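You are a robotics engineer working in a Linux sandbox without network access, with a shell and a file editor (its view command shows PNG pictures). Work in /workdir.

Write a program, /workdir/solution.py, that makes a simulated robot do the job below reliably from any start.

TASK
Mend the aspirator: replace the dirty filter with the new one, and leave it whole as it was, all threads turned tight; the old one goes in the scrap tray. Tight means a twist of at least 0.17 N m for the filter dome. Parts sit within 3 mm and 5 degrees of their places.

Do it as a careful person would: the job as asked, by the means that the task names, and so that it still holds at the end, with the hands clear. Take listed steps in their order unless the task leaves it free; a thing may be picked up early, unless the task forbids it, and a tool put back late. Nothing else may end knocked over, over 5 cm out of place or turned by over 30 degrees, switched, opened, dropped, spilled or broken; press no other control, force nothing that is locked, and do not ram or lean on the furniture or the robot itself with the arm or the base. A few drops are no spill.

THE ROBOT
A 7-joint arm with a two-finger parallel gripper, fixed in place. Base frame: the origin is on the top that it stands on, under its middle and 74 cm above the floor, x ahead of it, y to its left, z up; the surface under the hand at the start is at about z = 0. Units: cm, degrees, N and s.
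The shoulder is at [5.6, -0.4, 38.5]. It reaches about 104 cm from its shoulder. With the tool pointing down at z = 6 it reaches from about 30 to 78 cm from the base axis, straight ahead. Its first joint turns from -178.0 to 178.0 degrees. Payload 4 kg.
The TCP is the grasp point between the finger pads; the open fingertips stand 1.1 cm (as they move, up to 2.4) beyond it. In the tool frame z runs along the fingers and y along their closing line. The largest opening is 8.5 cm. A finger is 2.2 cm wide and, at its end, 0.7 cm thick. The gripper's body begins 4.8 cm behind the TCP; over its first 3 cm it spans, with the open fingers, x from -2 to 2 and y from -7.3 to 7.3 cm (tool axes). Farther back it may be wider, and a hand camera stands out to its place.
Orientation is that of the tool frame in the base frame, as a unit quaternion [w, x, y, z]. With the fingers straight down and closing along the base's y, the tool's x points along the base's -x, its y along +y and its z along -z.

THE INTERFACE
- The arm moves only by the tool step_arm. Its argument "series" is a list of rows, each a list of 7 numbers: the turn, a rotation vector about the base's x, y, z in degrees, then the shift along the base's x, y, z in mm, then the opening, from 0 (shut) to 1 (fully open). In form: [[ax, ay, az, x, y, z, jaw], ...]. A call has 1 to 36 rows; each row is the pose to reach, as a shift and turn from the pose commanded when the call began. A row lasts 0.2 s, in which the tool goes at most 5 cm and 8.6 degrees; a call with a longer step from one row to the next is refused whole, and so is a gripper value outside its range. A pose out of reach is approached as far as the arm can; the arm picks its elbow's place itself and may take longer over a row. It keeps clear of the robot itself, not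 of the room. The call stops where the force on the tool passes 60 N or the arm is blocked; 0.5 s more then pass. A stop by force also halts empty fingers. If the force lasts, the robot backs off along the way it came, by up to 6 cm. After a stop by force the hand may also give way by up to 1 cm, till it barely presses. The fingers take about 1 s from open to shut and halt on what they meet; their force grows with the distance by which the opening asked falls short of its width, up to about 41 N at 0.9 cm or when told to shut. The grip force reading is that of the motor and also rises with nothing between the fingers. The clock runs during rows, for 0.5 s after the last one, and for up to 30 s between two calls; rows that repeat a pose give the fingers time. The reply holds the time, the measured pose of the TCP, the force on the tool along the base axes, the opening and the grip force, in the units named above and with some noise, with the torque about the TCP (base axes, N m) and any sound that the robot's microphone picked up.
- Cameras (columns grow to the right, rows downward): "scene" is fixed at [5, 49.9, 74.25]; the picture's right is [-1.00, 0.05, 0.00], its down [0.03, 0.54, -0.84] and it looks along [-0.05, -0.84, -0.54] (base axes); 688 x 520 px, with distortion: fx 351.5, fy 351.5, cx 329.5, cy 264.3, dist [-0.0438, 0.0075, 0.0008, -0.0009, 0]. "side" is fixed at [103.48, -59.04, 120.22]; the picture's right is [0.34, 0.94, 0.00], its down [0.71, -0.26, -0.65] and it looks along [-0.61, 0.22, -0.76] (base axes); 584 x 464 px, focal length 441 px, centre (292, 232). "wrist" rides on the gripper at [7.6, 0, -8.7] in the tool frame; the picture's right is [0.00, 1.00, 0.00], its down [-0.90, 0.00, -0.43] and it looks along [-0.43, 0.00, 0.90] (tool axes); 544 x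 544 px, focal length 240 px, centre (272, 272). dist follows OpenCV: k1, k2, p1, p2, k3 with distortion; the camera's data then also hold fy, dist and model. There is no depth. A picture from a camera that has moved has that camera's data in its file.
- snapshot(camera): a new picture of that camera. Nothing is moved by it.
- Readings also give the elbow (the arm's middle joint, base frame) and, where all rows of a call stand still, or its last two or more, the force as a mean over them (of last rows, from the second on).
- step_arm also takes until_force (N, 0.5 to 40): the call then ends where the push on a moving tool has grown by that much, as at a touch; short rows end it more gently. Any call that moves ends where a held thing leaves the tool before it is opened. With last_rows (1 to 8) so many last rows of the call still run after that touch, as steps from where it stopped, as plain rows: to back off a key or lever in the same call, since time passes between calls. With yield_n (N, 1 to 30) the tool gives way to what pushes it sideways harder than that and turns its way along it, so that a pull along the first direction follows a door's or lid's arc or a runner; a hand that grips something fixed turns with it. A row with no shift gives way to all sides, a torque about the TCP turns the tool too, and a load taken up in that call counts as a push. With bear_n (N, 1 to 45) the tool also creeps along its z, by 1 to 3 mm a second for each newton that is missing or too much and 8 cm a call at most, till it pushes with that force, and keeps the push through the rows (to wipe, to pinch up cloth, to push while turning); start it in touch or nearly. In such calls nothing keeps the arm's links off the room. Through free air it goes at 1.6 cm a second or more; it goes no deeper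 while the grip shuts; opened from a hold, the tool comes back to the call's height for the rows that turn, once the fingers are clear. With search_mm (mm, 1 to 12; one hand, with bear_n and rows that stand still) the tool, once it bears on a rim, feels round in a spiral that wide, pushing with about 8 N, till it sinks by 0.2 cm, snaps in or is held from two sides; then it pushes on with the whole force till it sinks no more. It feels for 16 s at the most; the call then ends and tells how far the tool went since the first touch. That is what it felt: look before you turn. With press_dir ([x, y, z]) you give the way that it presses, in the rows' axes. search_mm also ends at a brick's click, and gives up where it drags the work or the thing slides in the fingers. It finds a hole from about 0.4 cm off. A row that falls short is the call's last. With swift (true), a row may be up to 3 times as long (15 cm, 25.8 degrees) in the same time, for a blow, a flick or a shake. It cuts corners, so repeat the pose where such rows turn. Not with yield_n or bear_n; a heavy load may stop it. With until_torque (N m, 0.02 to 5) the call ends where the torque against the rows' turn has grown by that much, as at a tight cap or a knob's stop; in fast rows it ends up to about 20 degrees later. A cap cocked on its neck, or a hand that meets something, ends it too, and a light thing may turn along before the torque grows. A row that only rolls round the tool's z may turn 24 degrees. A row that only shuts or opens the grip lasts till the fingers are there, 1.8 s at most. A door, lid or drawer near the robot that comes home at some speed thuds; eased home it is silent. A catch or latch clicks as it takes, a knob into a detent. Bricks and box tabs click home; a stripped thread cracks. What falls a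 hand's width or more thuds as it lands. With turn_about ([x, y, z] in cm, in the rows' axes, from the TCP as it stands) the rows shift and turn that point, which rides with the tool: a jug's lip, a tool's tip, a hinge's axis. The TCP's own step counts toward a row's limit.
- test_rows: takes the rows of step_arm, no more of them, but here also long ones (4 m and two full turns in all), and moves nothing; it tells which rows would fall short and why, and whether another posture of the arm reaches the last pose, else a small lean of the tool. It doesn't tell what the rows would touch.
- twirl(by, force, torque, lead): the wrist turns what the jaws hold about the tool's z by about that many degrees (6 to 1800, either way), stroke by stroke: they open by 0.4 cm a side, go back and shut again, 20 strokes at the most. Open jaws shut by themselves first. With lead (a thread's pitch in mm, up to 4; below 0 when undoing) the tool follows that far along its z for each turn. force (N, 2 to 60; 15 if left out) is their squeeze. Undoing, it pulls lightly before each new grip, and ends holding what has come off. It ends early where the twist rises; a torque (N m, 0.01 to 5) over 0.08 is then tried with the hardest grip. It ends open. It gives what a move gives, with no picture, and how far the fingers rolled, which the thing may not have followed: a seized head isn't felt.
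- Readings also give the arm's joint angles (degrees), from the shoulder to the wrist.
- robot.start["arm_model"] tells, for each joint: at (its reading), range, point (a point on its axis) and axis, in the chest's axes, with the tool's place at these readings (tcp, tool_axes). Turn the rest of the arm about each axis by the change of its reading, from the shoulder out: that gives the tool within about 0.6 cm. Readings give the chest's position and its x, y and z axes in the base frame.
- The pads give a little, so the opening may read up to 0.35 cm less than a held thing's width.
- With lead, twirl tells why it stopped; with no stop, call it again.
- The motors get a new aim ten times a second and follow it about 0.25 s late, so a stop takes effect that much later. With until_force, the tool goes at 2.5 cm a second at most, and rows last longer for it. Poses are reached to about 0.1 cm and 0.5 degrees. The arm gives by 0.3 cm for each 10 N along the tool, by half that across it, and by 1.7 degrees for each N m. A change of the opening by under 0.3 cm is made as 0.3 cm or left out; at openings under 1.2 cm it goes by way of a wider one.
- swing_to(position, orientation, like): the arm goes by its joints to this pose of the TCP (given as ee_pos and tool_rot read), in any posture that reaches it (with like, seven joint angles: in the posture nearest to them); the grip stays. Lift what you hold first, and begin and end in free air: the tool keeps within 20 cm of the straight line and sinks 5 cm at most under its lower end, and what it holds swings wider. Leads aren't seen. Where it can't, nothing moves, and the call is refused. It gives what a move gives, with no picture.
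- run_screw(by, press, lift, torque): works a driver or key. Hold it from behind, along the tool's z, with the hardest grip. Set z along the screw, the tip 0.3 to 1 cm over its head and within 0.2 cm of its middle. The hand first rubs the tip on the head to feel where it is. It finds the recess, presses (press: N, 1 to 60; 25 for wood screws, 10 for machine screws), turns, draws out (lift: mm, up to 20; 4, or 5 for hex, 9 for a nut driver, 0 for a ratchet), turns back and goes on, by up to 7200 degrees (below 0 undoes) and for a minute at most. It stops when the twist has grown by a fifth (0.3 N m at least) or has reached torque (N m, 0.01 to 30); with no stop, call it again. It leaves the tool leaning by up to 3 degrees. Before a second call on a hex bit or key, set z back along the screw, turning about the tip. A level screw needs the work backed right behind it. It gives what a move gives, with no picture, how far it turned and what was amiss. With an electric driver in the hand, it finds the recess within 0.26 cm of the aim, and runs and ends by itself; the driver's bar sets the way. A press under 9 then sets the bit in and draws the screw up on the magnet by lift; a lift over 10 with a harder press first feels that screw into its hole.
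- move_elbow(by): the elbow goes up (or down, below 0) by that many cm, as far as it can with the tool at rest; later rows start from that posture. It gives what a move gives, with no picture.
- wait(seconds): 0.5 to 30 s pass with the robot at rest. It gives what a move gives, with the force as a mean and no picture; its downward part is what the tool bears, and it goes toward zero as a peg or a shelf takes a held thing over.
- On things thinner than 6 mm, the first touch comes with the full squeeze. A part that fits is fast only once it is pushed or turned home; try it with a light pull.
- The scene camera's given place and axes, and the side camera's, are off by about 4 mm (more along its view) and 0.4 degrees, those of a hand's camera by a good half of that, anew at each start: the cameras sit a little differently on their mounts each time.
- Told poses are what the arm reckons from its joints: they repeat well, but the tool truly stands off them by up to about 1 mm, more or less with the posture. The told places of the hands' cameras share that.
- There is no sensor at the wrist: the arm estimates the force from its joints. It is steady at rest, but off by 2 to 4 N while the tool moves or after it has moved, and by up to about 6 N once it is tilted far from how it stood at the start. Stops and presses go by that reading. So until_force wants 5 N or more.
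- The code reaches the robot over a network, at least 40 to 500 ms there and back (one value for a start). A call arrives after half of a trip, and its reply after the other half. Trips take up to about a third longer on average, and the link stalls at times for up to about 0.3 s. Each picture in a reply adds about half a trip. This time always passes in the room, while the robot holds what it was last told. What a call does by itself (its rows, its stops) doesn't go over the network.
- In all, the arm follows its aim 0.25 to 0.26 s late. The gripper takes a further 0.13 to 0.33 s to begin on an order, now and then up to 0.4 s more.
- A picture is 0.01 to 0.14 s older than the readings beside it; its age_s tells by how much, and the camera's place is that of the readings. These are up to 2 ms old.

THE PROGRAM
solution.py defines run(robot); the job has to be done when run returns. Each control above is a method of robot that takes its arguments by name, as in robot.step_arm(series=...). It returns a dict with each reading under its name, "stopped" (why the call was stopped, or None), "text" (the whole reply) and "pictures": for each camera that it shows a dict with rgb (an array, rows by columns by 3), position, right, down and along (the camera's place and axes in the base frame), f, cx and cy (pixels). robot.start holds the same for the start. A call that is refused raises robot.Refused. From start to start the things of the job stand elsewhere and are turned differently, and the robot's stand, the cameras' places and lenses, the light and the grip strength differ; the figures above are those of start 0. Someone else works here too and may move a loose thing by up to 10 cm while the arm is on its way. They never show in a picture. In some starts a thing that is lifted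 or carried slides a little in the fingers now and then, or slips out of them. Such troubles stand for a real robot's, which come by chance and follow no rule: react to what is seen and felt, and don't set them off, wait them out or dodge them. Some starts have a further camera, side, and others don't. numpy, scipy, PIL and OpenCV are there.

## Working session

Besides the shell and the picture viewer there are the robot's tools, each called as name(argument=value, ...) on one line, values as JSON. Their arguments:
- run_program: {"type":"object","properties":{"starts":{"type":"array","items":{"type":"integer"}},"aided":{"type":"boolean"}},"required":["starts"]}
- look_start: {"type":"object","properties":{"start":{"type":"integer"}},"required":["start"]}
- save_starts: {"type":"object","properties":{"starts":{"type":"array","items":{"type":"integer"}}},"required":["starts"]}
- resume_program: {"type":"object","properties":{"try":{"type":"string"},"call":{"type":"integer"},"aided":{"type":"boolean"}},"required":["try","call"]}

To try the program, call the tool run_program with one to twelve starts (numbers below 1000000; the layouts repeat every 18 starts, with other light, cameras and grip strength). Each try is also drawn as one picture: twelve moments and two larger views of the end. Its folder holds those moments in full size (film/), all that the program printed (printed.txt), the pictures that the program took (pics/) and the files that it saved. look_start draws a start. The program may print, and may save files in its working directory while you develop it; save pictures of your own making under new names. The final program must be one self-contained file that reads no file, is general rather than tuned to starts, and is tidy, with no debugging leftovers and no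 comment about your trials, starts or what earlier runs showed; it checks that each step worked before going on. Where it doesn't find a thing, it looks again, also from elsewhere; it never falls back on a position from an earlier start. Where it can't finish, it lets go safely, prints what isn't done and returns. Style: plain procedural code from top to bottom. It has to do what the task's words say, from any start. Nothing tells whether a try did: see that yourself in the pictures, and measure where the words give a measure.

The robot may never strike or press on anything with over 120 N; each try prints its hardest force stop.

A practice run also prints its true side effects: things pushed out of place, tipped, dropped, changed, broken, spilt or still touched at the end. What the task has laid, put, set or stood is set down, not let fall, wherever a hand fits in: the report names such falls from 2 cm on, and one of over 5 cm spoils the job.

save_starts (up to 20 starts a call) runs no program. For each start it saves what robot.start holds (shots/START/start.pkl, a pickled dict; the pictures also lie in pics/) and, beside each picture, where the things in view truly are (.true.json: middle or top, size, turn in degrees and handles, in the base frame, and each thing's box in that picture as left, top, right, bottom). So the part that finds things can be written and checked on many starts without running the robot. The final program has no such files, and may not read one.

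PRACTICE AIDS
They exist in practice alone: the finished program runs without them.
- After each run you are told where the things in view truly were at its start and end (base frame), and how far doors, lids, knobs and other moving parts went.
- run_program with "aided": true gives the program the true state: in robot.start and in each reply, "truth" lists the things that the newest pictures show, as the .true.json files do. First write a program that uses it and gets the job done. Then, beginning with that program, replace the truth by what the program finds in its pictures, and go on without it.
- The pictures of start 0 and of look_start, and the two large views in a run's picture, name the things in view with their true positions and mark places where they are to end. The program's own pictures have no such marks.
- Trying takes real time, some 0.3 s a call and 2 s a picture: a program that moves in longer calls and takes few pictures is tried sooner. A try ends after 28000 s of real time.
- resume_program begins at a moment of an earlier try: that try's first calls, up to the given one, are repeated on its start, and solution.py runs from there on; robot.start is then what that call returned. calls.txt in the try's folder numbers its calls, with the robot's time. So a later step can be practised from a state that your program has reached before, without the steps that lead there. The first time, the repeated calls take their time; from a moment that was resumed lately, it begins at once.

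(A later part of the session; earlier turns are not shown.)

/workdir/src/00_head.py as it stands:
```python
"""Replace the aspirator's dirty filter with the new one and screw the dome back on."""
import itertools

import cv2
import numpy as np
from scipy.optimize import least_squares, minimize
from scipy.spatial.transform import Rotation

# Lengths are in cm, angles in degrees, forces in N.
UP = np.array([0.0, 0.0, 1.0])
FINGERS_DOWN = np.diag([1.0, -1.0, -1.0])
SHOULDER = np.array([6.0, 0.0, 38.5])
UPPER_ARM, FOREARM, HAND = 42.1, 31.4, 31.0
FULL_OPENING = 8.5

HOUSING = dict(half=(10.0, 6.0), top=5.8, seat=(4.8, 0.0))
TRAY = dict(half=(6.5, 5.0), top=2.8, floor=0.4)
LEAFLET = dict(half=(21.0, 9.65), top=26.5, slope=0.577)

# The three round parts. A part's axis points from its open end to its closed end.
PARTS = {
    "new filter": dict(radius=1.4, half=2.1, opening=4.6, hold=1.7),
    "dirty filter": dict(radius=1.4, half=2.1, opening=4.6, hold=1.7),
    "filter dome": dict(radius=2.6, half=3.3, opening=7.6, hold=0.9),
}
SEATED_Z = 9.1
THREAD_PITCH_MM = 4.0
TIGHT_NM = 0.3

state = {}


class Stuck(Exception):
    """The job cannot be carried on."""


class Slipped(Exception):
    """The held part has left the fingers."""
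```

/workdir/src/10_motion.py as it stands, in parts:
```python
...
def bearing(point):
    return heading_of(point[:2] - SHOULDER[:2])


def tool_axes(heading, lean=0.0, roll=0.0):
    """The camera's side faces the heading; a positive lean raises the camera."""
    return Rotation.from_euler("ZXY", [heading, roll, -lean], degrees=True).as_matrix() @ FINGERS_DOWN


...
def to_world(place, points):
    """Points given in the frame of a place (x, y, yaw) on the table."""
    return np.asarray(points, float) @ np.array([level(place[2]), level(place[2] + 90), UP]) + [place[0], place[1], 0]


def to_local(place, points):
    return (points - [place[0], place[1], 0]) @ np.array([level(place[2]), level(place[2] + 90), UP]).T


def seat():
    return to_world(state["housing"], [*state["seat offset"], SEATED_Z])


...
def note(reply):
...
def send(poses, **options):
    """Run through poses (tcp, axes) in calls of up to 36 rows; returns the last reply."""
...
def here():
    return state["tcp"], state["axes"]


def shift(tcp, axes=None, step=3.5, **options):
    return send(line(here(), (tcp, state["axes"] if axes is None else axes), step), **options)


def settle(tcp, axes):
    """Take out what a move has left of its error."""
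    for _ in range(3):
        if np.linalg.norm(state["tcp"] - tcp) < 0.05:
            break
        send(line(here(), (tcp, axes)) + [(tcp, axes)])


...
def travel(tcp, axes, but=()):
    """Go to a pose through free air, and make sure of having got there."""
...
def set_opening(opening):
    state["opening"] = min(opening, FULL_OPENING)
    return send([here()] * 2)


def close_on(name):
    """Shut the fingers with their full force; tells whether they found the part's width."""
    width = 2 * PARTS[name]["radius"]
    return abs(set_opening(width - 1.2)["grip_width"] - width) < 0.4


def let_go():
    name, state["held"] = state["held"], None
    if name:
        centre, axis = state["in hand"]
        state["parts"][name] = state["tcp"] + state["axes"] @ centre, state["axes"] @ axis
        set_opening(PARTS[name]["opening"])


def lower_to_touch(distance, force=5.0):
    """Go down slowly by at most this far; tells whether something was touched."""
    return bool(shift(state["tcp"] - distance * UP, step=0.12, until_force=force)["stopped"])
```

```bash
cd /workdir && cat src/dbg_pre.py src/exp_d.py src/exp_c.py geo.py mont.py show.sh
```

```text
import json as _json
LOG = []
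def brief(r):
    return ' | '.join(l for l in r['text'].split('\n') if not l.startswith(('chest', 'elbow', 'joints allow', 'tool_rot')))
class Spy:
    def __init__(self, robot):
        self.r = robot; self.start = robot.start; self.Refused = robot.Refused; self.n = 0; self.k = 0
    def __getattr__(self, name):
        f = getattr(self.r, name)
        def g(**kw):
            import inspect
            who = '<'.join(s.function for s in inspect.stack()[1:7] if s.function not in ('send', 'note', 'g', 'run', '_run_code', '_run_module_as_main', 'run_path', '<module>', '<listcomp>'))
            self.n += 1
            try:
                r = f(**kw)
            except Exception as e:
                print(self.n, name, who, 'REFUSED', e); raise
            opts = {k: v for k, v in kw.items() if k != 'series'}
            if name == 'snapshot':
                self.k += 1
                pic = r['pictures'][kw['camera']]
                import pickle
                with open('snap_%03d.pkl' % self.k, 'wb') as fh:
                    pickle.dump(dict(pic={k: v for k, v in pic.items() if k != 'rgb'}, png=cv2.imencode('.png', pic['rgb'])[1], who=who, truth=r.get('truth'), cam=kw['camera'], ee=r.get('ee_pos'), rot=r.get('tool_rot'), grip=r.get('grip_width'), held=state.get('held'), call=self.n), fh)
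                print(self.n, 'SNAP', self.k, who, [(t['name'][:7], t.get('centre'), t['yaw'], t.get('tilt')) for t in r.get('truth', []) if t['name'] in ('aspirator', 'new filter', 'dirty filter', 'filter dome')])
            else:
                print(self.n, name, who, len(kw.get('series', [])), opts or '', brief(r))
            return r
        return g

def all_truth(r, T):
    for t in r['truth']:
        if 'centre' in t or t['name'] not in T: T[t['name']] = t
    return T

def snap_over(): return state['robot'].snapshot(camera='wrist')
def snap_cal(): return state['robot'].snapshot(camera='wrist')
def snap_new(): return state['robot'].snapshot(camera='wrist')
def snap_tray(): return state['robot'].snapshot(camera='wrist')
def snap_scene(): return state['robot'].snapshot(camera='scene')

def run(robot):
    robot = Spy(robot)
    state.update(robot=robot, held=None, parts={}, opening=FULL_OPENING)
    note(robot.start)
    T = all_truth(robot.start, {})
    a = T['aspirator']; H = (*to_world((*a['centre'][:2], a['yaw']), [0, 0.6, 0])[:2], a['yaw'])
    shift(np.r_[state['tcp'][:2], 40])
    p = np.array([H[0], H[1], 40]); b = bearing(p)
    travel(p, tool_axes(b, 12)); all_truth(snap_over(), T)
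    front = H[2] - 90
    p = np.array([H[0], H[1], 38]) + 12 * level(front); p -= level(bearing(p)) * max(0, np.linalg.norm(p[:2] - SHOULDER[:2]) - 58)
    travel(p, tool_axes(bearing(p) + np.clip(wrap(front - bearing(p)), -100, 100), 12)); all_truth(snap_over(), T)
    state['housing'] = H
    state['seat offset'] = to_local(H, np.array(T['filter dome']['centre']))[:2]
    print('seat offset', state['seat offset'])
    t = T['scrap tray']; state['tray'] = (*t.get('centre', t.get('top'))[:2], t['yaw'])
    t = T['filter leaflet']; state['leaflet'] = (*t['centre'][:2], t['yaw'])
    print('PLACES', H, state['tray'], state['leaflet'])
    state['parts'] = {'filter dome': (seat(), UP)}
    b = bearing(seat())
    for dz, spin in ((13, 0), (7, 120), (7, 0), (7, -120)):
        travel(seat() + dz * UP, tool_axes(b + spin)); snap_cal()
    c = np.array([*state['tray'][:2], 14]); travel(c, tool_axes(bearing(c))); snap_tray()
    c = np.array(T['new filter']['centre']); b = bearing(c)
    far = max(0, np.linalg.norm(c[:2] - SHOULDER[:2]) - 66)
    travel(c + 12 * UP - max(5, far) * level(b), tool_axes(b, 10 if far > 5 else 0)); snap_new()
    for spin in (100, -100):
        p = c + 6 * UP - far * level(b)
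        if clearance(p, tool_axes(b + spin), 8.5) > 1:
            travel(p, tool_axes(b + spin)); snap_new()

def truth_now(name='new filter'):
    T = {}
    r = state['robot'].snapshot(camera='wrist')
    for t in r['truth']:
        if 'centre' in t or t['name'] not in T: T[t['name']] = t
    if name in T: print('      IN HAND', T[name]['centre'], np.round(state['axes'].T @ (T[name]['centre'] - state['tcp']), 2), T[name]['tilt'], T[name]['yaw'], T['aspirator']['centre'], T['aspirator']['yaw'])
    return T

def run(robot):
    robot = Spy(robot)
    state.update(robot=robot, held=None, parts={}, opening=1.6)
    note(robot.start)
    state['housing'] = (*to_world((59.4, -15.1, 141), [0, 0.6, 0])[:2], 141)
    state['seat offset'] = to_local(state['housing'], np.array([55.3, -12.5, 0]))[:2]
    state['tray'] = (41.4, -1.0, 115); state['leaflet'] = (32.7, -22.1, 140)
    state['parts'] = {'filter dome': (np.array([66.1, 0, 3.3]), UP), 'dirty filter': (np.array([41.4, -1, 2.5]), UP)}
    R = tool_axes(bearing(seat()))
    state['held'] = 'new filter'; state['in hand'] = (np.array([0, 0, 1.7]), -UP)
    for off in ((0, 0), (0.12, 0), (0.24, 0), (-0.12, 0), (-0.24, 0), (0, 0.15), (0, -0.15), (0.36, 0)):
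        p = seat() + [*off, 3.6]
        shift(p, R, step=1); settle(p, R)
        print('   offset', off, state['tcp'] - seat())
        lower_to_touch(2.0, 5)
        print('   touch', off, state['tcp'] - seat())
    send([here()] * 5, bear_n=10, search_mm=5)
    truth_now()
    for f in (15, 25, 35, 45):
        send([here()] * 8, bear_n=f)
        truth_now()
    shift(state['tcp'] + [0, 0, 1.2], step=0.2)
    let_go(); truth_now()
    shift(state['tcp'] + 6 * UP); state['opening'] = 7.6
    c = np.array([66.1, 0, 3.3])
    travel(c + 8 * UP, R); c = np.array(truth_now('filter dome')['filter dome']['centre'])
    shift(c + 0.9 * UP, R); settle(c + 0.9 * UP, R); close_on('filter dome'); truth_now('filter dome')
    state['held'] = 'filter dome'; state['in hand'] = (np.array([0, 0, 0.9]), -UP)
    travel(seat() + 7.5 * UP, R); truth_now('filter dome')
    for off in ((0.36, 0), (0.24, 0), (0.12, 0), (-0.24, 0), (0, 0.2), (0, 0)):
        p = seat() + [*off, 3.0]
        shift(p, R, step=1); settle(p, R)
        print('   offset', off, state['tcp'] - seat())
        lower_to_touch(2.0, 5)
        print('   touch', off, state['tcp'] - seat())
    truth_now('filter dome')
    for k in range(3):
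        r = note(robot.twirl(by=1200, force=25, lead=4, torque=0.3)) if k else None
        if not k:
            state['held'] = None; continue
        truth_now('filter dome')
        if 'stopped' in r['text']: break
import numpy as np, cv2, json, glob, pickle
from PIL import Image
def loadpic(path):
    c=json.load(open(path.replace('.png','.json')))
    c={k:(np.array(v) if isinstance(v,list) else v) for k,v in c.items()}
    c['rgb']=np.array(Image.open(path).convert('RGB')); return c
def project(c,P):
    d=np.asarray(P,float)-c['position']
    z=d@c['along']; x=d@c['right']/z; y=d@c['down']/z
    if 'dist' in c:
        k1,k2,p1,p2,k3=c['dist']; r=x*x+y*y; g=1+r*(k1+r*(k2+r*k3))
        x,y=x*g+2*p1*x*y+p2*(r+2*x*x),y*g+p1*(r+2*y*y)+2*p2*x*y
    return np.stack([c['f']*x+c['cx'],c.get('fy',c['f'])*y+c['cy']],-1)
def truth(s):
    th={}
    for f in glob.glob(f'shots/{s}/pics/*.true.json'):
        for t in json.load(open(f))['things']:
            if 'centre' in t or t['name'] not in th: th[t['name']]=t
    return th
def local(t,P):
    a=np.radians(t['yaw']); c=np.array(t.get('centre',t.get('top')),float); c[2]=0
    return np.asarray(P,float)@np.array([[np.cos(a),np.sin(a),0],[-np.sin(a),np.cos(a),0],[0,0,1]])+c
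def draw(c,lines,sc=2,col=(255,0,0),im=None):
    if im is None: im=cv2.resize(c['rgb'],None,fx=sc,fy=sc,interpolation=cv2.INTER_CUBIC)
    for L in lines:
        L=np.asarray(L,float)
        cv2.polylines(im,[np.int32(project(c,L)*sc*16-8)],False,col,1,cv2.LINE_AA,4)
    return im
def warp(c,t,z,ext=13,res=0.04):
    g=np.arange(-ext,ext,res)+res/2; X,Y=np.meshgrid(g,-g)
    uv=project(c,local(t,np.stack([X,Y,X*0+z],-1))).astype(np.float32)-0.5
    return cv2.remap(c['rgb'],uv[...,0],uv[...,1],cv2.INTER_CUBIC)
import sys
from PIL import Image
# usage: mont.py out cols scale [crop x0,y0,x1,y1|-] files...
out, cols, sc, crop = sys.argv[1], int(sys.argv[2]), float(sys.argv[3]), sys.argv[4]
ims=[Image.open(f).convert('RGB') for f in sys.argv[5:]]
if crop!='-': ims=[i.crop(tuple(map(int,crop.split(',')))) for i in ims]
ims=[i.resize((int(i.width*sc),int(i.height*sc)),Image.LANCZOS) for i in ims]
w=max(i.width for i in ims);h=max(i.height for i in ims)
M=Image.new('RGB',(w*cols,h*((len(ims)+cols-1)//cols)))
for k,i in enumerate(ims): M.paste(i,((k%cols)*w,(k//cols)*h))
M.save(out)
#!/bin/bash
# show.sh run [width]
sed "s/| moment[^|]*//; s/| joint angles[^|]*//; s/; the commanded pose.*//; s/('aspirat[^)]*), //" $1/printed.txt | cut -c1-${2:-220}
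```

```bash
cd /workdir && cat > ds.py <<'EOF'
import pickle, glob, numpy as np, cv2, re
def load(f):
    d=pickle.load(open(f,'rb')); p=dict(d['pic']); p['rgb']=cv2.imdecode(d['png'],1); d['pic']=p; return d
def places(run):
    for l in open(run+'/printed.txt'):
        if l.startswith('PLACES'):
            v=[float(x) for x in re.findall(r'-?\d+\.?\d*(?:e-?\d+)?',l.replace('np.float64',''))]
            return v[0:3],v[3:6],v[6:9]
def sheet(ims,cols,out,sc=1):
    ims=[cv2.resize(i,None,fx=sc,fy=sc,interpolation=cv2.INTER_AREA if sc<1 else cv2.INTER_CUBIC) if sc!=1 else i for i in ims]
    h=max(i.shape[0] for i in ims); w=max(i.shape[1] for i in ims)
    M=np.zeros((h*((len(ims)+cols-1)//cols),w*cols,3),np.uint8)
    for k,i in enumerate(ims):
        if i.ndim==2: i=np.dstack([i]*3)
        M[(k//cols)*h:(k//cols)*h+i.shape[0],(k%cols)*w:(k%cols)*w+i.shape[1]]=i
    cv2.imwrite(out,M[...,::-1])
STARTS=[1,2,4,5,6,7,8,9,11,12,15,16]
EOF
python -c "
from ds import *
sheet([load(f'runs/011_start{s}/snap_001.pkl')['pic']['rgb'][:420] for s in STARTS],4,'a.png',0.9)
sheet([load(f'runs/011_start{s}/snap_005.pkl')['pic']['rgb'][:420] for s in STARTS],4,'b.png',0.9)
d=load('runs/011_start1/snap_001.pkl'); print({k:v for k,v in d['pic'].items() if k!='rgb'}); print(d['truth']); print(places('runs/011_start1'))
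"
```

```text
{'position': array([ 65.93, -12.81,  49.93]), 'right': array([-0.2116, -0.9773, -0.0039]), 'down': array([-0.9506,  0.2048,  0.2333]), 'along': array([-0.2272,  0.0531, -0.9724]), 'f': 239.7, 'cx': 272.0, 'cy': 272.0, 'age_s': 0.028}
[{'name': 'aspirator', 'centre': [60.7, -11.2, 4.2], 'size': [20.0, 13.2, 8.4], 'yaw': 143.0, 'tilt': 0, 'foot_top_z': [0.0, 8.4]}, {'name': 'new filter', 'centre': [70.5, -24.6, 2.3], 'size': [2.8, 2.8, 4.2], 'yaw': -147.0, 'tilt': 90, 'foot_top_z': [0.9, 3.7]}, {'name': 'filter dome', 'centre': [56.5, -8.8, 9.1], 'size': [5.3, 5.2, 6.6], 'yaw': 143.0, 'tilt': 0, 'foot_top_z': [5.8, 12.4]}, {'name': 'dirty filter', 'centre': [56.5, -8.8, 9.1], 'size': [2.8, 2.8, 4.2], 'yaw': 143.0, 'tilt': 0, 'foot_top_z': [7.0, 11.2]}, {'name': 'scrap tray', 'top': [41.9, 0.1, 0.4], 'size': [12.4, 9.4], 'yaw': 133.0}, {'name': 'filter leaflet', 'centre': [38.8, -26.6, 13.3], 'size': [42.0, 19.3, 26.5], 'yaw': 148.0, 'tilt': 0, 'foot_top_z': [0.0, 26.5]}, {'name': 'filter board', 'centre': [69.4, -28.1, 0.5], 'size': [9.0, 9.0, 0.9], 'yaw': 139.0, 'tilt': 0, 'foot_top_z': [0.0, 0.9]}, {'name': 'scrap tray', 'centre': [41.9, 0.1, 1.4], 'size': [13.0, 10.0, 2.8], 'yaw': 133.0, 'tilt': 0, 'foot_top_z': [0.0, 2.8]}]
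([60.33891098610877, -11.679181306028376, 143.0], [41.9, 0.1, 133.0], [38.8, -26.6, 148.0])
```

View /workdir/a.png

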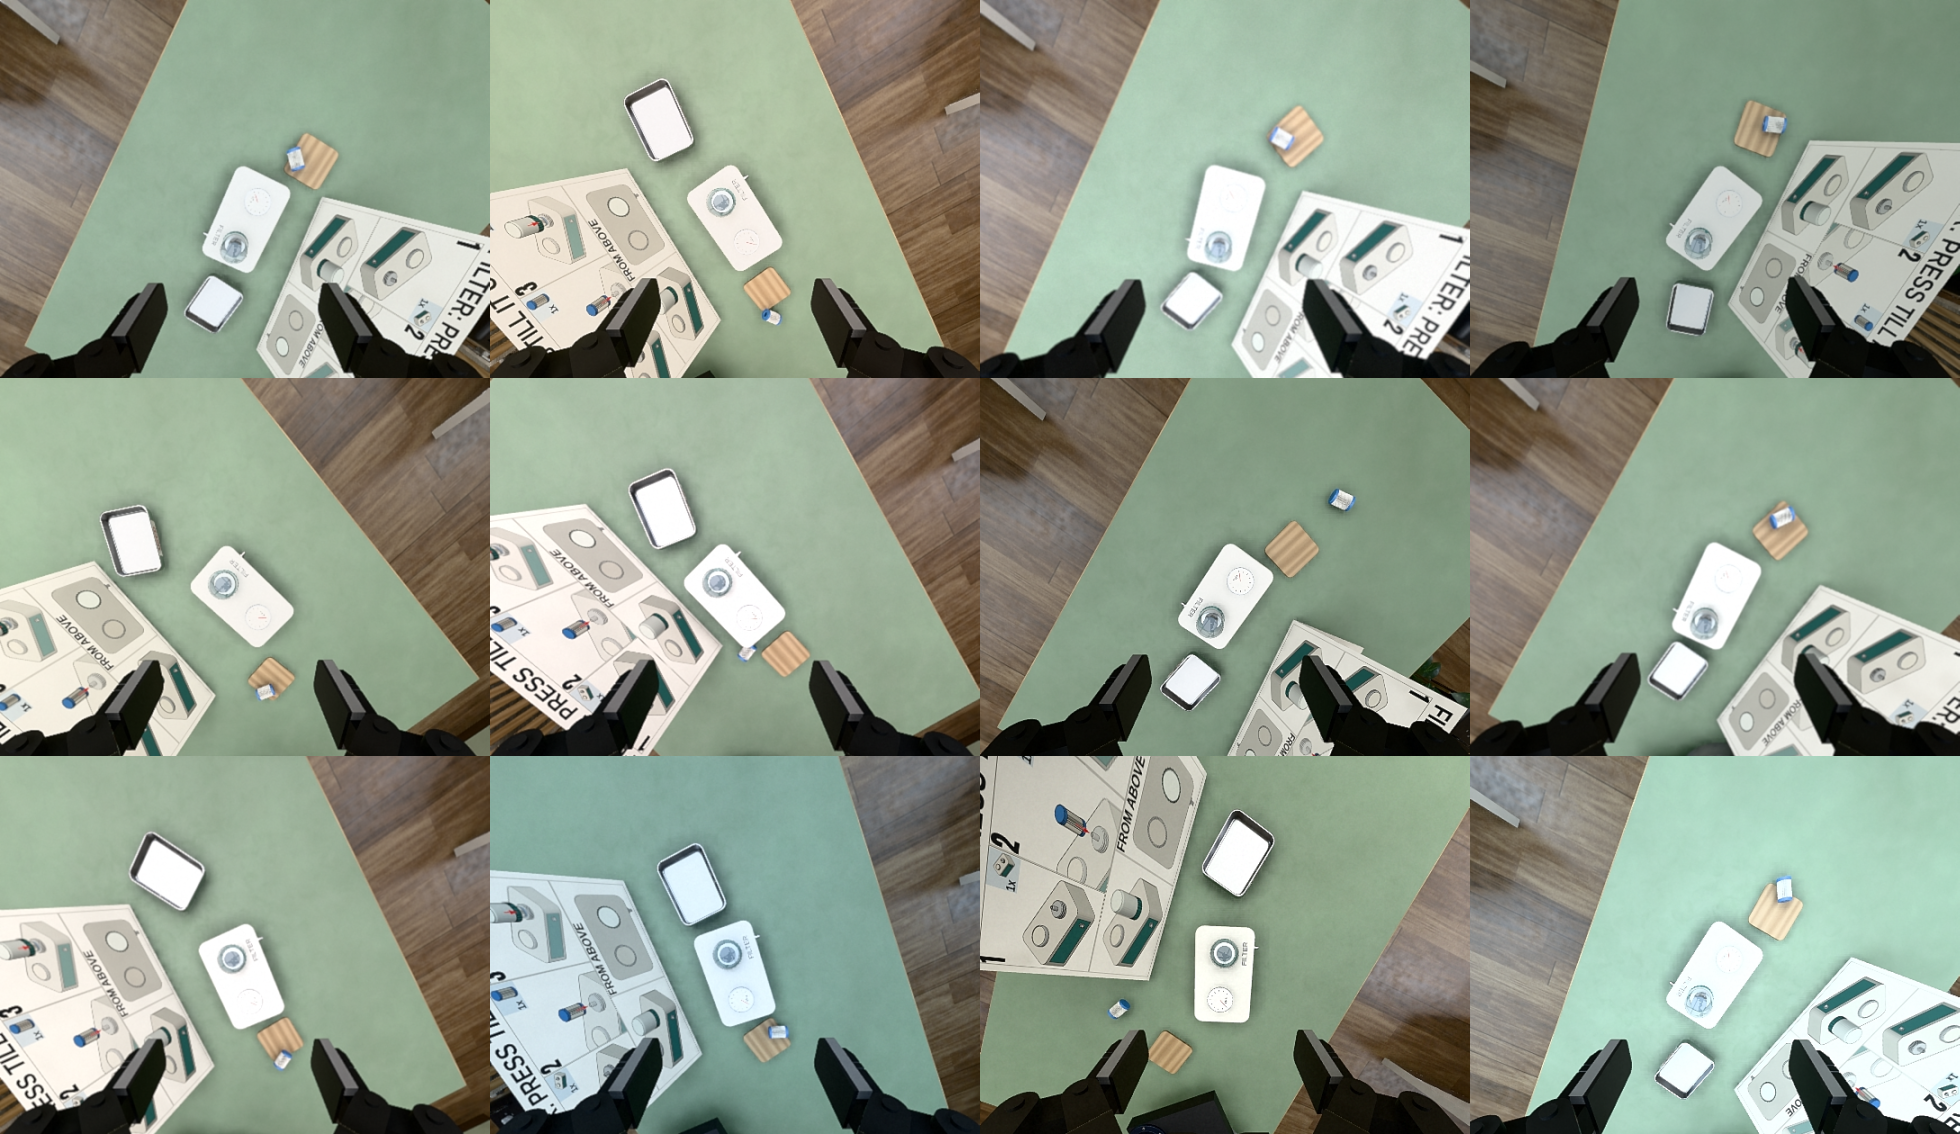

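View /workdir/b.png

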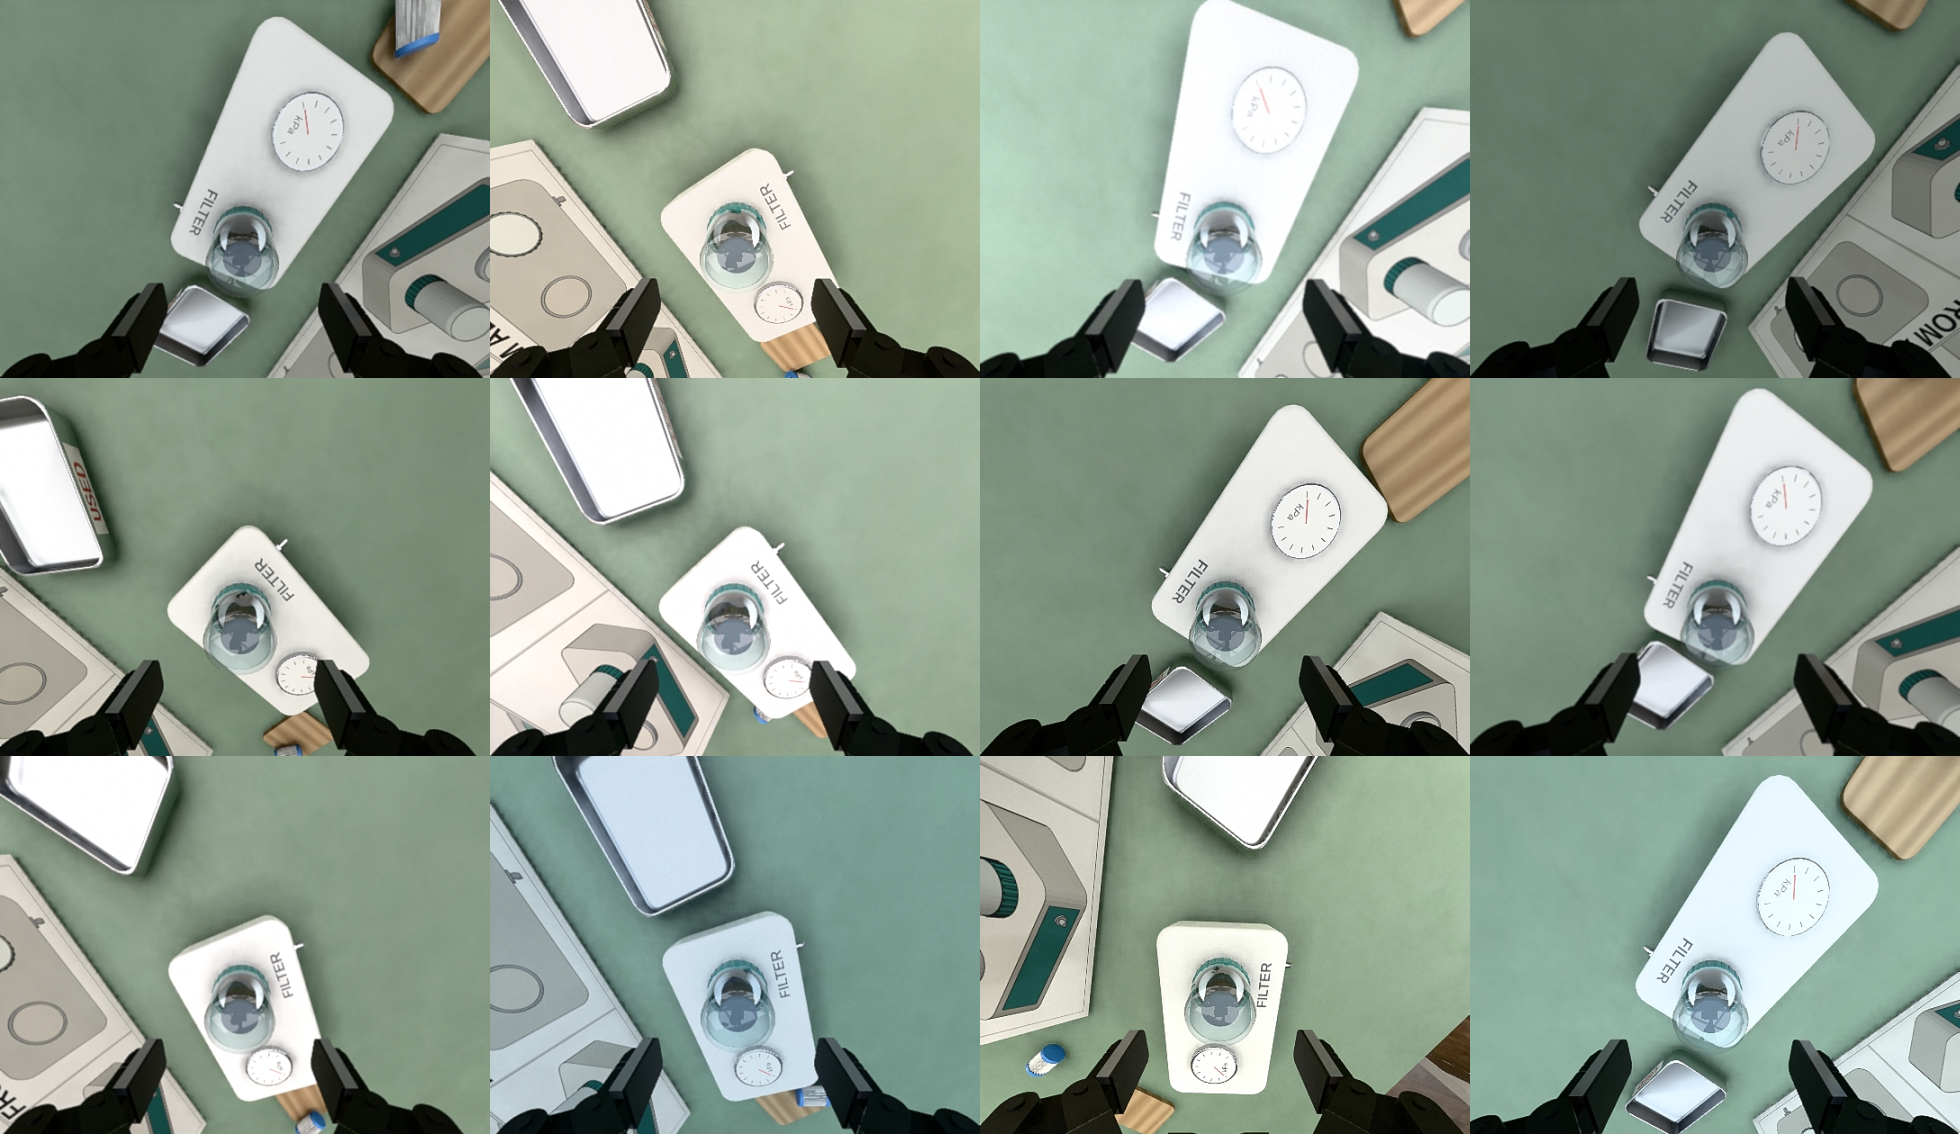

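```bash
cd /workdir && cat > src/dbg_pre.py <<'EOF'

_LOG = open('log.txt', 'w')
def log(*a):
    print(*a, file=_LOG, flush=True)
def brief(r):
    return ' | '.join(l for l in r['text'].split('\n') if not l.startswith(('chest', 'elbow', 'joints allow', 'tool_rot')))
class Spy:
    def __init__(self, robot):
        self.r = robot; self.start = robot.start; self.Refused = robot.Refused; self.n = 0; self.k = 0
    def __getattr__(self, name):
        f = getattr(self.r, name)
        def g(**kw):
            import inspect
            who = '<'.join(s.function for s in inspect.stack(0)[1:8] if s.function not in ('send', 'note', 'g', 'run', '_run_code', '_run_module_as_main', 'run_path', '<module>', '<listcomp>', '_run', '<lambda>'))
            self.n += 1
            try:
                r = f(**kw)
            except Exception as e:
                log(self.n, name, who, 'REFUSED', e); raise
            opts = {k: v for k, v in kw.items() if k != 'series'}
            if name == 'snapshot':
                self.k += 1
                pic = r['pictures'][kw['camera']]
                import pickle
                with open('snap_%03d.pkl' % self.k, 'wb') as fh:
                    pickle.dump(dict(pic={k: v for k, v in pic.items() if k != 'rgb'}, png=cv2.imencode('.png', pic['rgb'])[1], who=who, truth=r.get('truth'), cam=kw['camera'], ee=r.get('ee_pos'), rot=r.get('tool_rot'), grip=r.get('grip_width'), held=state.get('held'), call=self.n, state={k: v for k, v in state.items() if k not in ('robot', 'reply', 'views', 'survey')}), fh)
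                log(self.n, 'SNAP', self.k, who, [(t['name'][:7], t.get('centre'), t['yaw'], t.get('tilt')) for t in r.get('truth', []) if t['name'] in ('aspirator', 'new filter', 'dirty filter', 'filter dome')])
            else:
                log(self.n, name, who, len(kw.get('series', [])), opts or '', brief(r))
            return r
        return g
EOF
cat > src/exp_e.py <<'EOF'

def all_truth(r, T):
    for t in r['truth']:
        if 'centre' in t or t['name'] not in T: T[t['name']] = t
    return T
T = {}
def truth_now():
    return all_truth(state['robot'].snapshot(camera='wrist'), T)

def run(robot):
    robot = Spy(robot)
    state.update(robot=robot, held=None, parts={}, opening=FULL_OPENING)
    note(robot.start)
    all_truth(robot.start, T)
    a = T['aspirator']; H = (*to_world((*a['centre'][:2], a['yaw']), [0, 0.6, 0])[:2], a['yaw'])
    shift(np.r_[state['tcp'][:2], 40])
    p = np.array([H[0], H[1], 40]); b = bearing(p)
    travel(p, tool_axes(b, 12)); truth_now()
    state['housing'] = H
    state['seat offset'] = to_local(H, np.array(T['filter dome']['centre']))[:2]
    t = T['scrap tray']; state['tray'] = (*t.get('centre', t.get('top'))[:2], t['yaw'])
    t = T['filter leaflet']; state['leaflet'] = (*t['centre'][:2], t['yaw'])
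    R = tool_axes(bearing(seat()))
    state['opening'] = 7.6
    travel(seat() + 7 * UP, R); shift(seat() + 0.9 * UP, R); settle(seat() + 0.9 * UP, R)
    for k in range(4):
        r = note(robot.twirl(by=-900, force=25, lead=-4)); truth_now()
        if 'come off' in r['text']: break
    state['opening'] = 4.0
    shift(state['tcp'] + 7 * UP); 
    state['held'] = 'filter dome'; state['in hand'] = (np.array([0, 0, 0.9]), -UP)
    park = to_world(H, [0, -13, 3.3])
    travel(park + 3 * UP, tool_axes(bearing(park))); truth_now()
    lower_to_touch(4); let_go(); shift(state['tcp'] + 6 * UP); truth_now()
    state['opening'] = 4.6
    travel(seat() + 7 * UP, R); truth_now(); shift(seat() + 1.7 * UP, R); settle(seat() + 1.7 * UP, R)
    close_on('dirty filter'); shift(seat() + 4.2 * UP, step=0.15); truth_now()
    for off in ((0, 0), (0.12, 0), (0.24, 0), (-0.12, 0), (-0.24, 0), (0, 0.15), (0, -0.15), (0, 0.3), (0.36, 0)):
        p = seat() + [*off, 3.6]
        shift(state['tcp'] * [1, 1, 0] + p[2] * UP, step=0.3)
        shift(p, R, step=1); settle(p, R)
        lower_to_touch(2.0, 5)
        log('   touch', off, np.round(state['tcp'] - seat(), 2))
    send([here()] * 5, bear_n=10, search_mm=5)
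    truth_now()
    for f in (15, 25, 35, 45):
        send([here()] * 8, bear_n=f)
        log('   bear', f, np.round(state['tcp'] - seat(), 2))
        truth_now()
    set_opening(4.6); truth_now()
    shift(state['tcp'] + 6 * UP); truth_now(); state['opening'] = 7.6
    c = np.array(T['filter dome']['centre']); Rp = tool_axes(bearing(c))
    travel(c + 8 * UP, Rp); c = np.array(truth_now()['filter dome']['centre'])
    shift(c + 0.9 * UP, Rp); settle(c + 0.9 * UP, Rp); close_on('filter dome'); truth_now()
    state['held'] = 'filter dome'; state['in hand'] = (np.array([0, 0, 0.9]), -UP)
    travel(seat() + 7.5 * UP, R); truth_now()
    for off in ((0.5, 0), (0.36, 0), (0.24, 0), (0.12, 0), (-0.24, 0), (0, 0.24), (0, -0.24), (0, 0)):
        p = seat() + [*off, 3.0]
        shift(state['tcp'] * [1, 1, 0] + p[2] * UP, step=1)
        shift(p, R, step=1); settle(p, R)
        lower_to_touch(2.0, 5)
        log('   touch', off, np.round(state['tcp'] - seat(), 2))
    truth_now()
    state['held'] = None
    for k in range(3):
        r = note(robot.twirl(by=1200, force=25, lead=4, torque=0.3))
        truth_now()
        if 'stopped' in r['text']: break
    state['opening'] = 7.6; set_opening(7.6)
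    shift(state['tcp'] + 12 * UP); truth_now()
EOF
cat src/00_head.py src/10_motion.py src/dbg_pre.py src/exp_e.py > solution.py; python -c "import solution"; rm -f log.txt
cat > show.sh <<'EOF'
#!/bin/bash
# show.sh run [width]
sed "s/| joint angles[^|]*//; s/; the commanded pose.*//; s/('aspirat[^)]*), //; s/grip_width/w/; s/grasp_force/gf/; s/ee_pos: //; s/step_arm //; s/time: /t/; s/force: /F/; s/moment: /M/" $1/log.txt | cut -c1-${2:-220}
EOF
```

```text
(no output)
```

run_program(starts=[1], aided=true)

```text
start 1: the program ran to its end; ended at 375 s after 149 calls; force stops 0; side effects: none; picture: runs/012_start1/film.png
truly, at the start (base frame, cm): aspirator middle [60.7, -11.2, 4.2], turned 143.0 degrees; new filter middle [70.5, -24.6, 2.3], turned -147.0 degrees; filter dome middle [56.5, -8.8, 9.1], turned 143.0 degrees; dirty filter middle [56.5, -8.8, 9.1], turned 143.0 degrees; scrap tray top [41.9, 0.1, 0.4], turned 133.0 degrees; scrap tray middle [41.9, 0.1, 1.4], turned 133.0 degrees
truly, at the end (base frame, cm): aspirator middle [60.7, -11.2, 4.2], turned 141.0 degrees; new filter middle [70.5, -24.6, 2.3], turned -147.0 degrees; filter dome middle [56.6, -8.6, 9.1], turned -36.0 degrees; dirty filter middle [56.6, -8.6, 9.1], turned 140.0 degrees; scrap tray top [41.9, 0.1, 0.4], turned 133.0 degrees; scrap tray middle [41.9, 0.1, 1.4], turned 133.0 degrees; filter leaflet middle [38.8, -26.6, 13.3], turned 148.0 degrees; filter board middle [69.4, -28.1, 0.5], turned 139.0 degrees
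```

```bash
cd /workdir && ./show.sh runs/012_start1 330 | grep -E "touch \(|bear|twirl|SNAP|heard|search|close_on" 
```

```text
3 SNAP 1 truth_now [('new fil', [70.5, -24.6, 2.3], -147.0, 90), ('filter ', [56.5, -8.8, 9.1], 143.0, 0), ('dirty f', [56.5, -8.8, 9.1], 143.0, 0)]
9 twirl  0 {'by': -900, 'force': 25, 'lead': -4} t84.9 | [56.49, -8.76, 11.39] | F[-1.0, -0.3, -0.5] | M[0.02, -0.14, 0.04] | w: 5.13 | gf: 36.0 | fingers rolled: -741.0 | strokes: 6 | stopped: it has come off its thread and is still held
10 SNAP 2 truth_now [('new fil', [70.5, -24.6, 2.3], -147.0, 90), ('filter ', [56.5, -8.8, 10.4], 164.0, 0), ('dirty f', [56.5, -8.8, 9.1], 143.0, 0)]
13 SNAP 3 truth_now [('new fil', [70.5, -24.6, 2.3], -147.0, 90), ('filter ', [68.1, -1.3, 5.2], -27.0, 1), ('dirty f', [56.5, -8.8, 9.1], 143.0, 0)]
17 SNAP 4 truth_now [('new fil', [70.5, -24.6, 2.3], -147.0, 90), ('filter ', [68.1, -1.3, 3.3], -27.0, 0), ('dirty f', [56.5, -8.8, 9.1], 143.0, 0)]
19 SNAP 5 truth_now [('new fil', [70.5, -24.6, 2.3], -147.0, 90), ('filter ', [68.1, -1.3, 3.3], -27.0, 0), ('dirty f', [56.5, -8.8, 9.1], 143.0, 0)]
24 set_opening<close_on 2  t113.9 | [56.5, -8.77, 10.75] | F[-1.0, -0.4, 2.3] | mean force: [-0.99, -0.75, 2.26] | M[0.03, -0.23, 0.0] | w: 2.79 | gf: 36.7 
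25 shift 18  t118.5 | [56.55, -8.84, 13.35] | F[0.2, -0.6, -0.1] | M[-0.06, -0.07, -0.11] | w: 2.79 | gf: 36.9 | heard: pop
26 SNAP 6 truth_now [('new fil', [70.5, -24.6, 2.3], -147.0, 90), ('filter ', [68.1, -1.3, 3.3], -27.0, 0), ('dirty f', [56.5, -8.9, 11.7], 143.0, 0)]
   touch (0, 0) [-0.01 -0.02  1.79]
   touch (0.12, 0) [0.12 0.   2.89]
   touch (0.24, 0) [ 0.28 -0.05  2.97]
   touch (-0.12, 0) [-0.08  0.    2.53]
   touch (-0.24, 0) [-0.1   0.03  2.74]
   touch (0, 0.15) [-0.01  0.14  2.87]
   touch (0, -0.15) [ 0.01 -0.07  2.78]
   touch (0, 0.3) [0.03 0.28 3.01]
   touch (0.36, 0) [0.33 0.02 2.97]
80  5 {'bear_n': 10, 'search_mm': 5} t212.2 | [56.39, -8.82, 10.91] | F[-1.2, -1.2, 2.6] | mean force: [-0.81, -1.06, 8.17] | M[0.29, -0.29, 0.04] | w: 2.79 | gf: 36.6 | the tool went since the first touch: [-0.46, -0.02, -1.21] | stopped in row 5: it sank and bears again, or is held from two sides
81 SNAP 7 truth_now [('new fil', [70.5, -24.6, 2.3], -147.0, 90), ('filter ', [68.1, -1.3, 3.3], -27.0, 0), ('dirty f', [56.4, -8.8, 9.2], 143.0, 0)]
82  8 {'bear_n': 15} t215.2 | [56.5, -8.81, 10.87] | F[-6.0, -0.5, 14.8] | mean force: [-5.53, -0.5, 13.69] | M[0.27, -0.18, 0.05] | w: 2.79 | gf: 36.3 
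   bear 15 [ 0.   -0.01  1.77]
83 SNAP 8 truth_now [('new fil', [70.5, -24.6, 2.3], -147.0, 90), ('filter ', [68.1, -1.3, 3.3], -27.0, 0), ('dirty f', [56.5, -8.8, 9.2], 143.0, 0)]
84  8 {'bear_n': 25} t218.4 | [56.43, -8.78, 10.77] | F[-8.1, -1.3, 25.1] | mean force: [-8.0, -0.97, 23.75] | M[0.48, 0.16, 0.06] | w: 2.79 | gf: 36.4 | heard: snap
   bear 25 [-0.07  0.02  1.67]
85 SNAP 9 truth_now [('new fil', [70.5, -24.6, 2.3], -147.0, 90), ('filter ', [68.1, -1.3, 3.3], -27.0, 0), ('dirty f', [56.4, -8.8, 9.1], 143.0, 0)]
86  8 {'bear_n': 35} t221.4 | [56.43, -8.78, 10.77] | F[-11.9, -0.8, 34.6] | mean force: [-11.52, -0.86, 33.97] | M[0.48, 0.17, 0.1] | w: 2.79 | gf: 37.1 
   bear 35 [-0.07  0.02  1.67]
87 SNAP 10 truth_now [('new fil', [70.5, -24.6, 2.3], -147.0, 90), ('filter ', [68.1, -1.3, 3.3], -27.0, 0), ('dirty f', [56.4, -8.8, 9.1], 143.0, 0)]
88  8 {'bear_n': 45} t224.5 | [56.42, -8.78, 10.77] | F[-15.7, -0.3, 44.4] | mean force: [-15.52, -0.3, 43.78] | M[0.52, 0.2, 0.08] | w: 2.75 | gf: 36.5 
   bear 45 [-0.08  0.02  1.67]
89 SNAP 11 truth_now [('new fil', [70.5, -24.6, 2.3], -147.0, 90), ('filter ', [68.1, -1.3, 3.3], -27.0, 0), ('dirty f', [56.4, -8.8, 9.1], 142.0, 0)]
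91 SNAP 12 truth_now [('new fil', [70.5, -24.6, 2.3], -147.0, 90), ('filter ', [68.1, -1.3, 3.3], -27.0, 0), ('dirty f', [56.4, -8.8, 9.1], 143.0, 0)]
93 SNAP 13 truth_now [('new fil', [70.5, -24.6, 2.3], -147.0, 90), ('filter ', [68.1, -1.3, 3.3], -27.0, 0), ('dirty f', [56.4, -8.8, 9.1], 143.0, 0)]
95 SNAP 14 truth_now [('new fil', [70.5, -24.6, 2.3], -147.0, 90), ('filter ', [68.1, -1.3, 3.3], -27.0, 0), ('dirty f', [56.4, -8.8, 9.1], 143.0, 0)]
100 set_opening<close_on 2  t240.3 | [68.12, -1.29, 4.23] | F[-0.7, -2.0, -0.2] | mean force: [-0.67, -2.06, -0.56] | M[0.29, -0.11, 0.04] | w: 5.13 | gf: 36.7 
101 SNAP 15 truth_now [('new fil', [70.5, -24.6, 2.3], -147.0, 90), ('filter ', [68.1, -1.3, 3.3], -27.0, 0), ('dirty f', [56.4, -8.8, 9.1], 143.0, 0)]
103 SNAP 16 truth_now [('new fil', [70.5, -24.6, 2.3], -147.0, 90), ('filter ', [56.5, -8.8, 15.6], -35.0, 0), ('dirty f', [56.4, -8.8, 9.1], 143.0, 0)]
   touch (0.5, 0) [0.55 0.03 2.15]
   touch (0.36, 0) [0.35 0.   2.14]
   touch (0.24, 0) [0.1  0.   1.87]
   touch (0.12, 0) [0.1  0.05 1.89]
   touch (-0.24, 0) [-0.1   0.01  1.78]
   touch (0, 0.24) [-0.05  0.1   1.98]
   touch (0, -0.24) [ 0.   -0.29  2.36]
   touch (0, 0) [-0.08  0.09  1.97]
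144 SNAP 17 truth_now [('new fil', [70.5, -24.6, 2.3], -147.0, 90), ('filter ', [56.5, -8.7, 9.9], -36.0, 0), ('dirty f', [56.5, -8.7, 9.1], 142.0, 0)]
145 twirl  0 {'by': 1200, 'force': 25, 'lead': 4, 'torque': 0.3} t370.3 | [56.5, -8.7, 10.34] | F[-0.1, -2.2, -0.6] | mean force: [0.04, -2.05, -0.28] | M[0.27, -0.18, 0.02] | w: 6.39 | gf: 0.1 | fingers rolled: 702.0 | strokes: 6 | stopped: the twist at the wrist rose to the torque asked for
146 SNAP 18 truth_now [('new fil', [70.5, -24.6, 2.3], -147.0, 90), ('filter ', [56.6, -8.6, 9.1], -36.0, 0), ('dirty f', [56.6, -8.6, 9.1], 140.0, 0)]
149 SNAP 19 truth_now [('new fil', [70.5, -24.6, 2.3], -147.0, 90), ('filter ', [56.6, -8.6, 9.1], -36.0, 0), ('dirty f', [56.6, -8.6, 9.1], 140.0, 0)]
```

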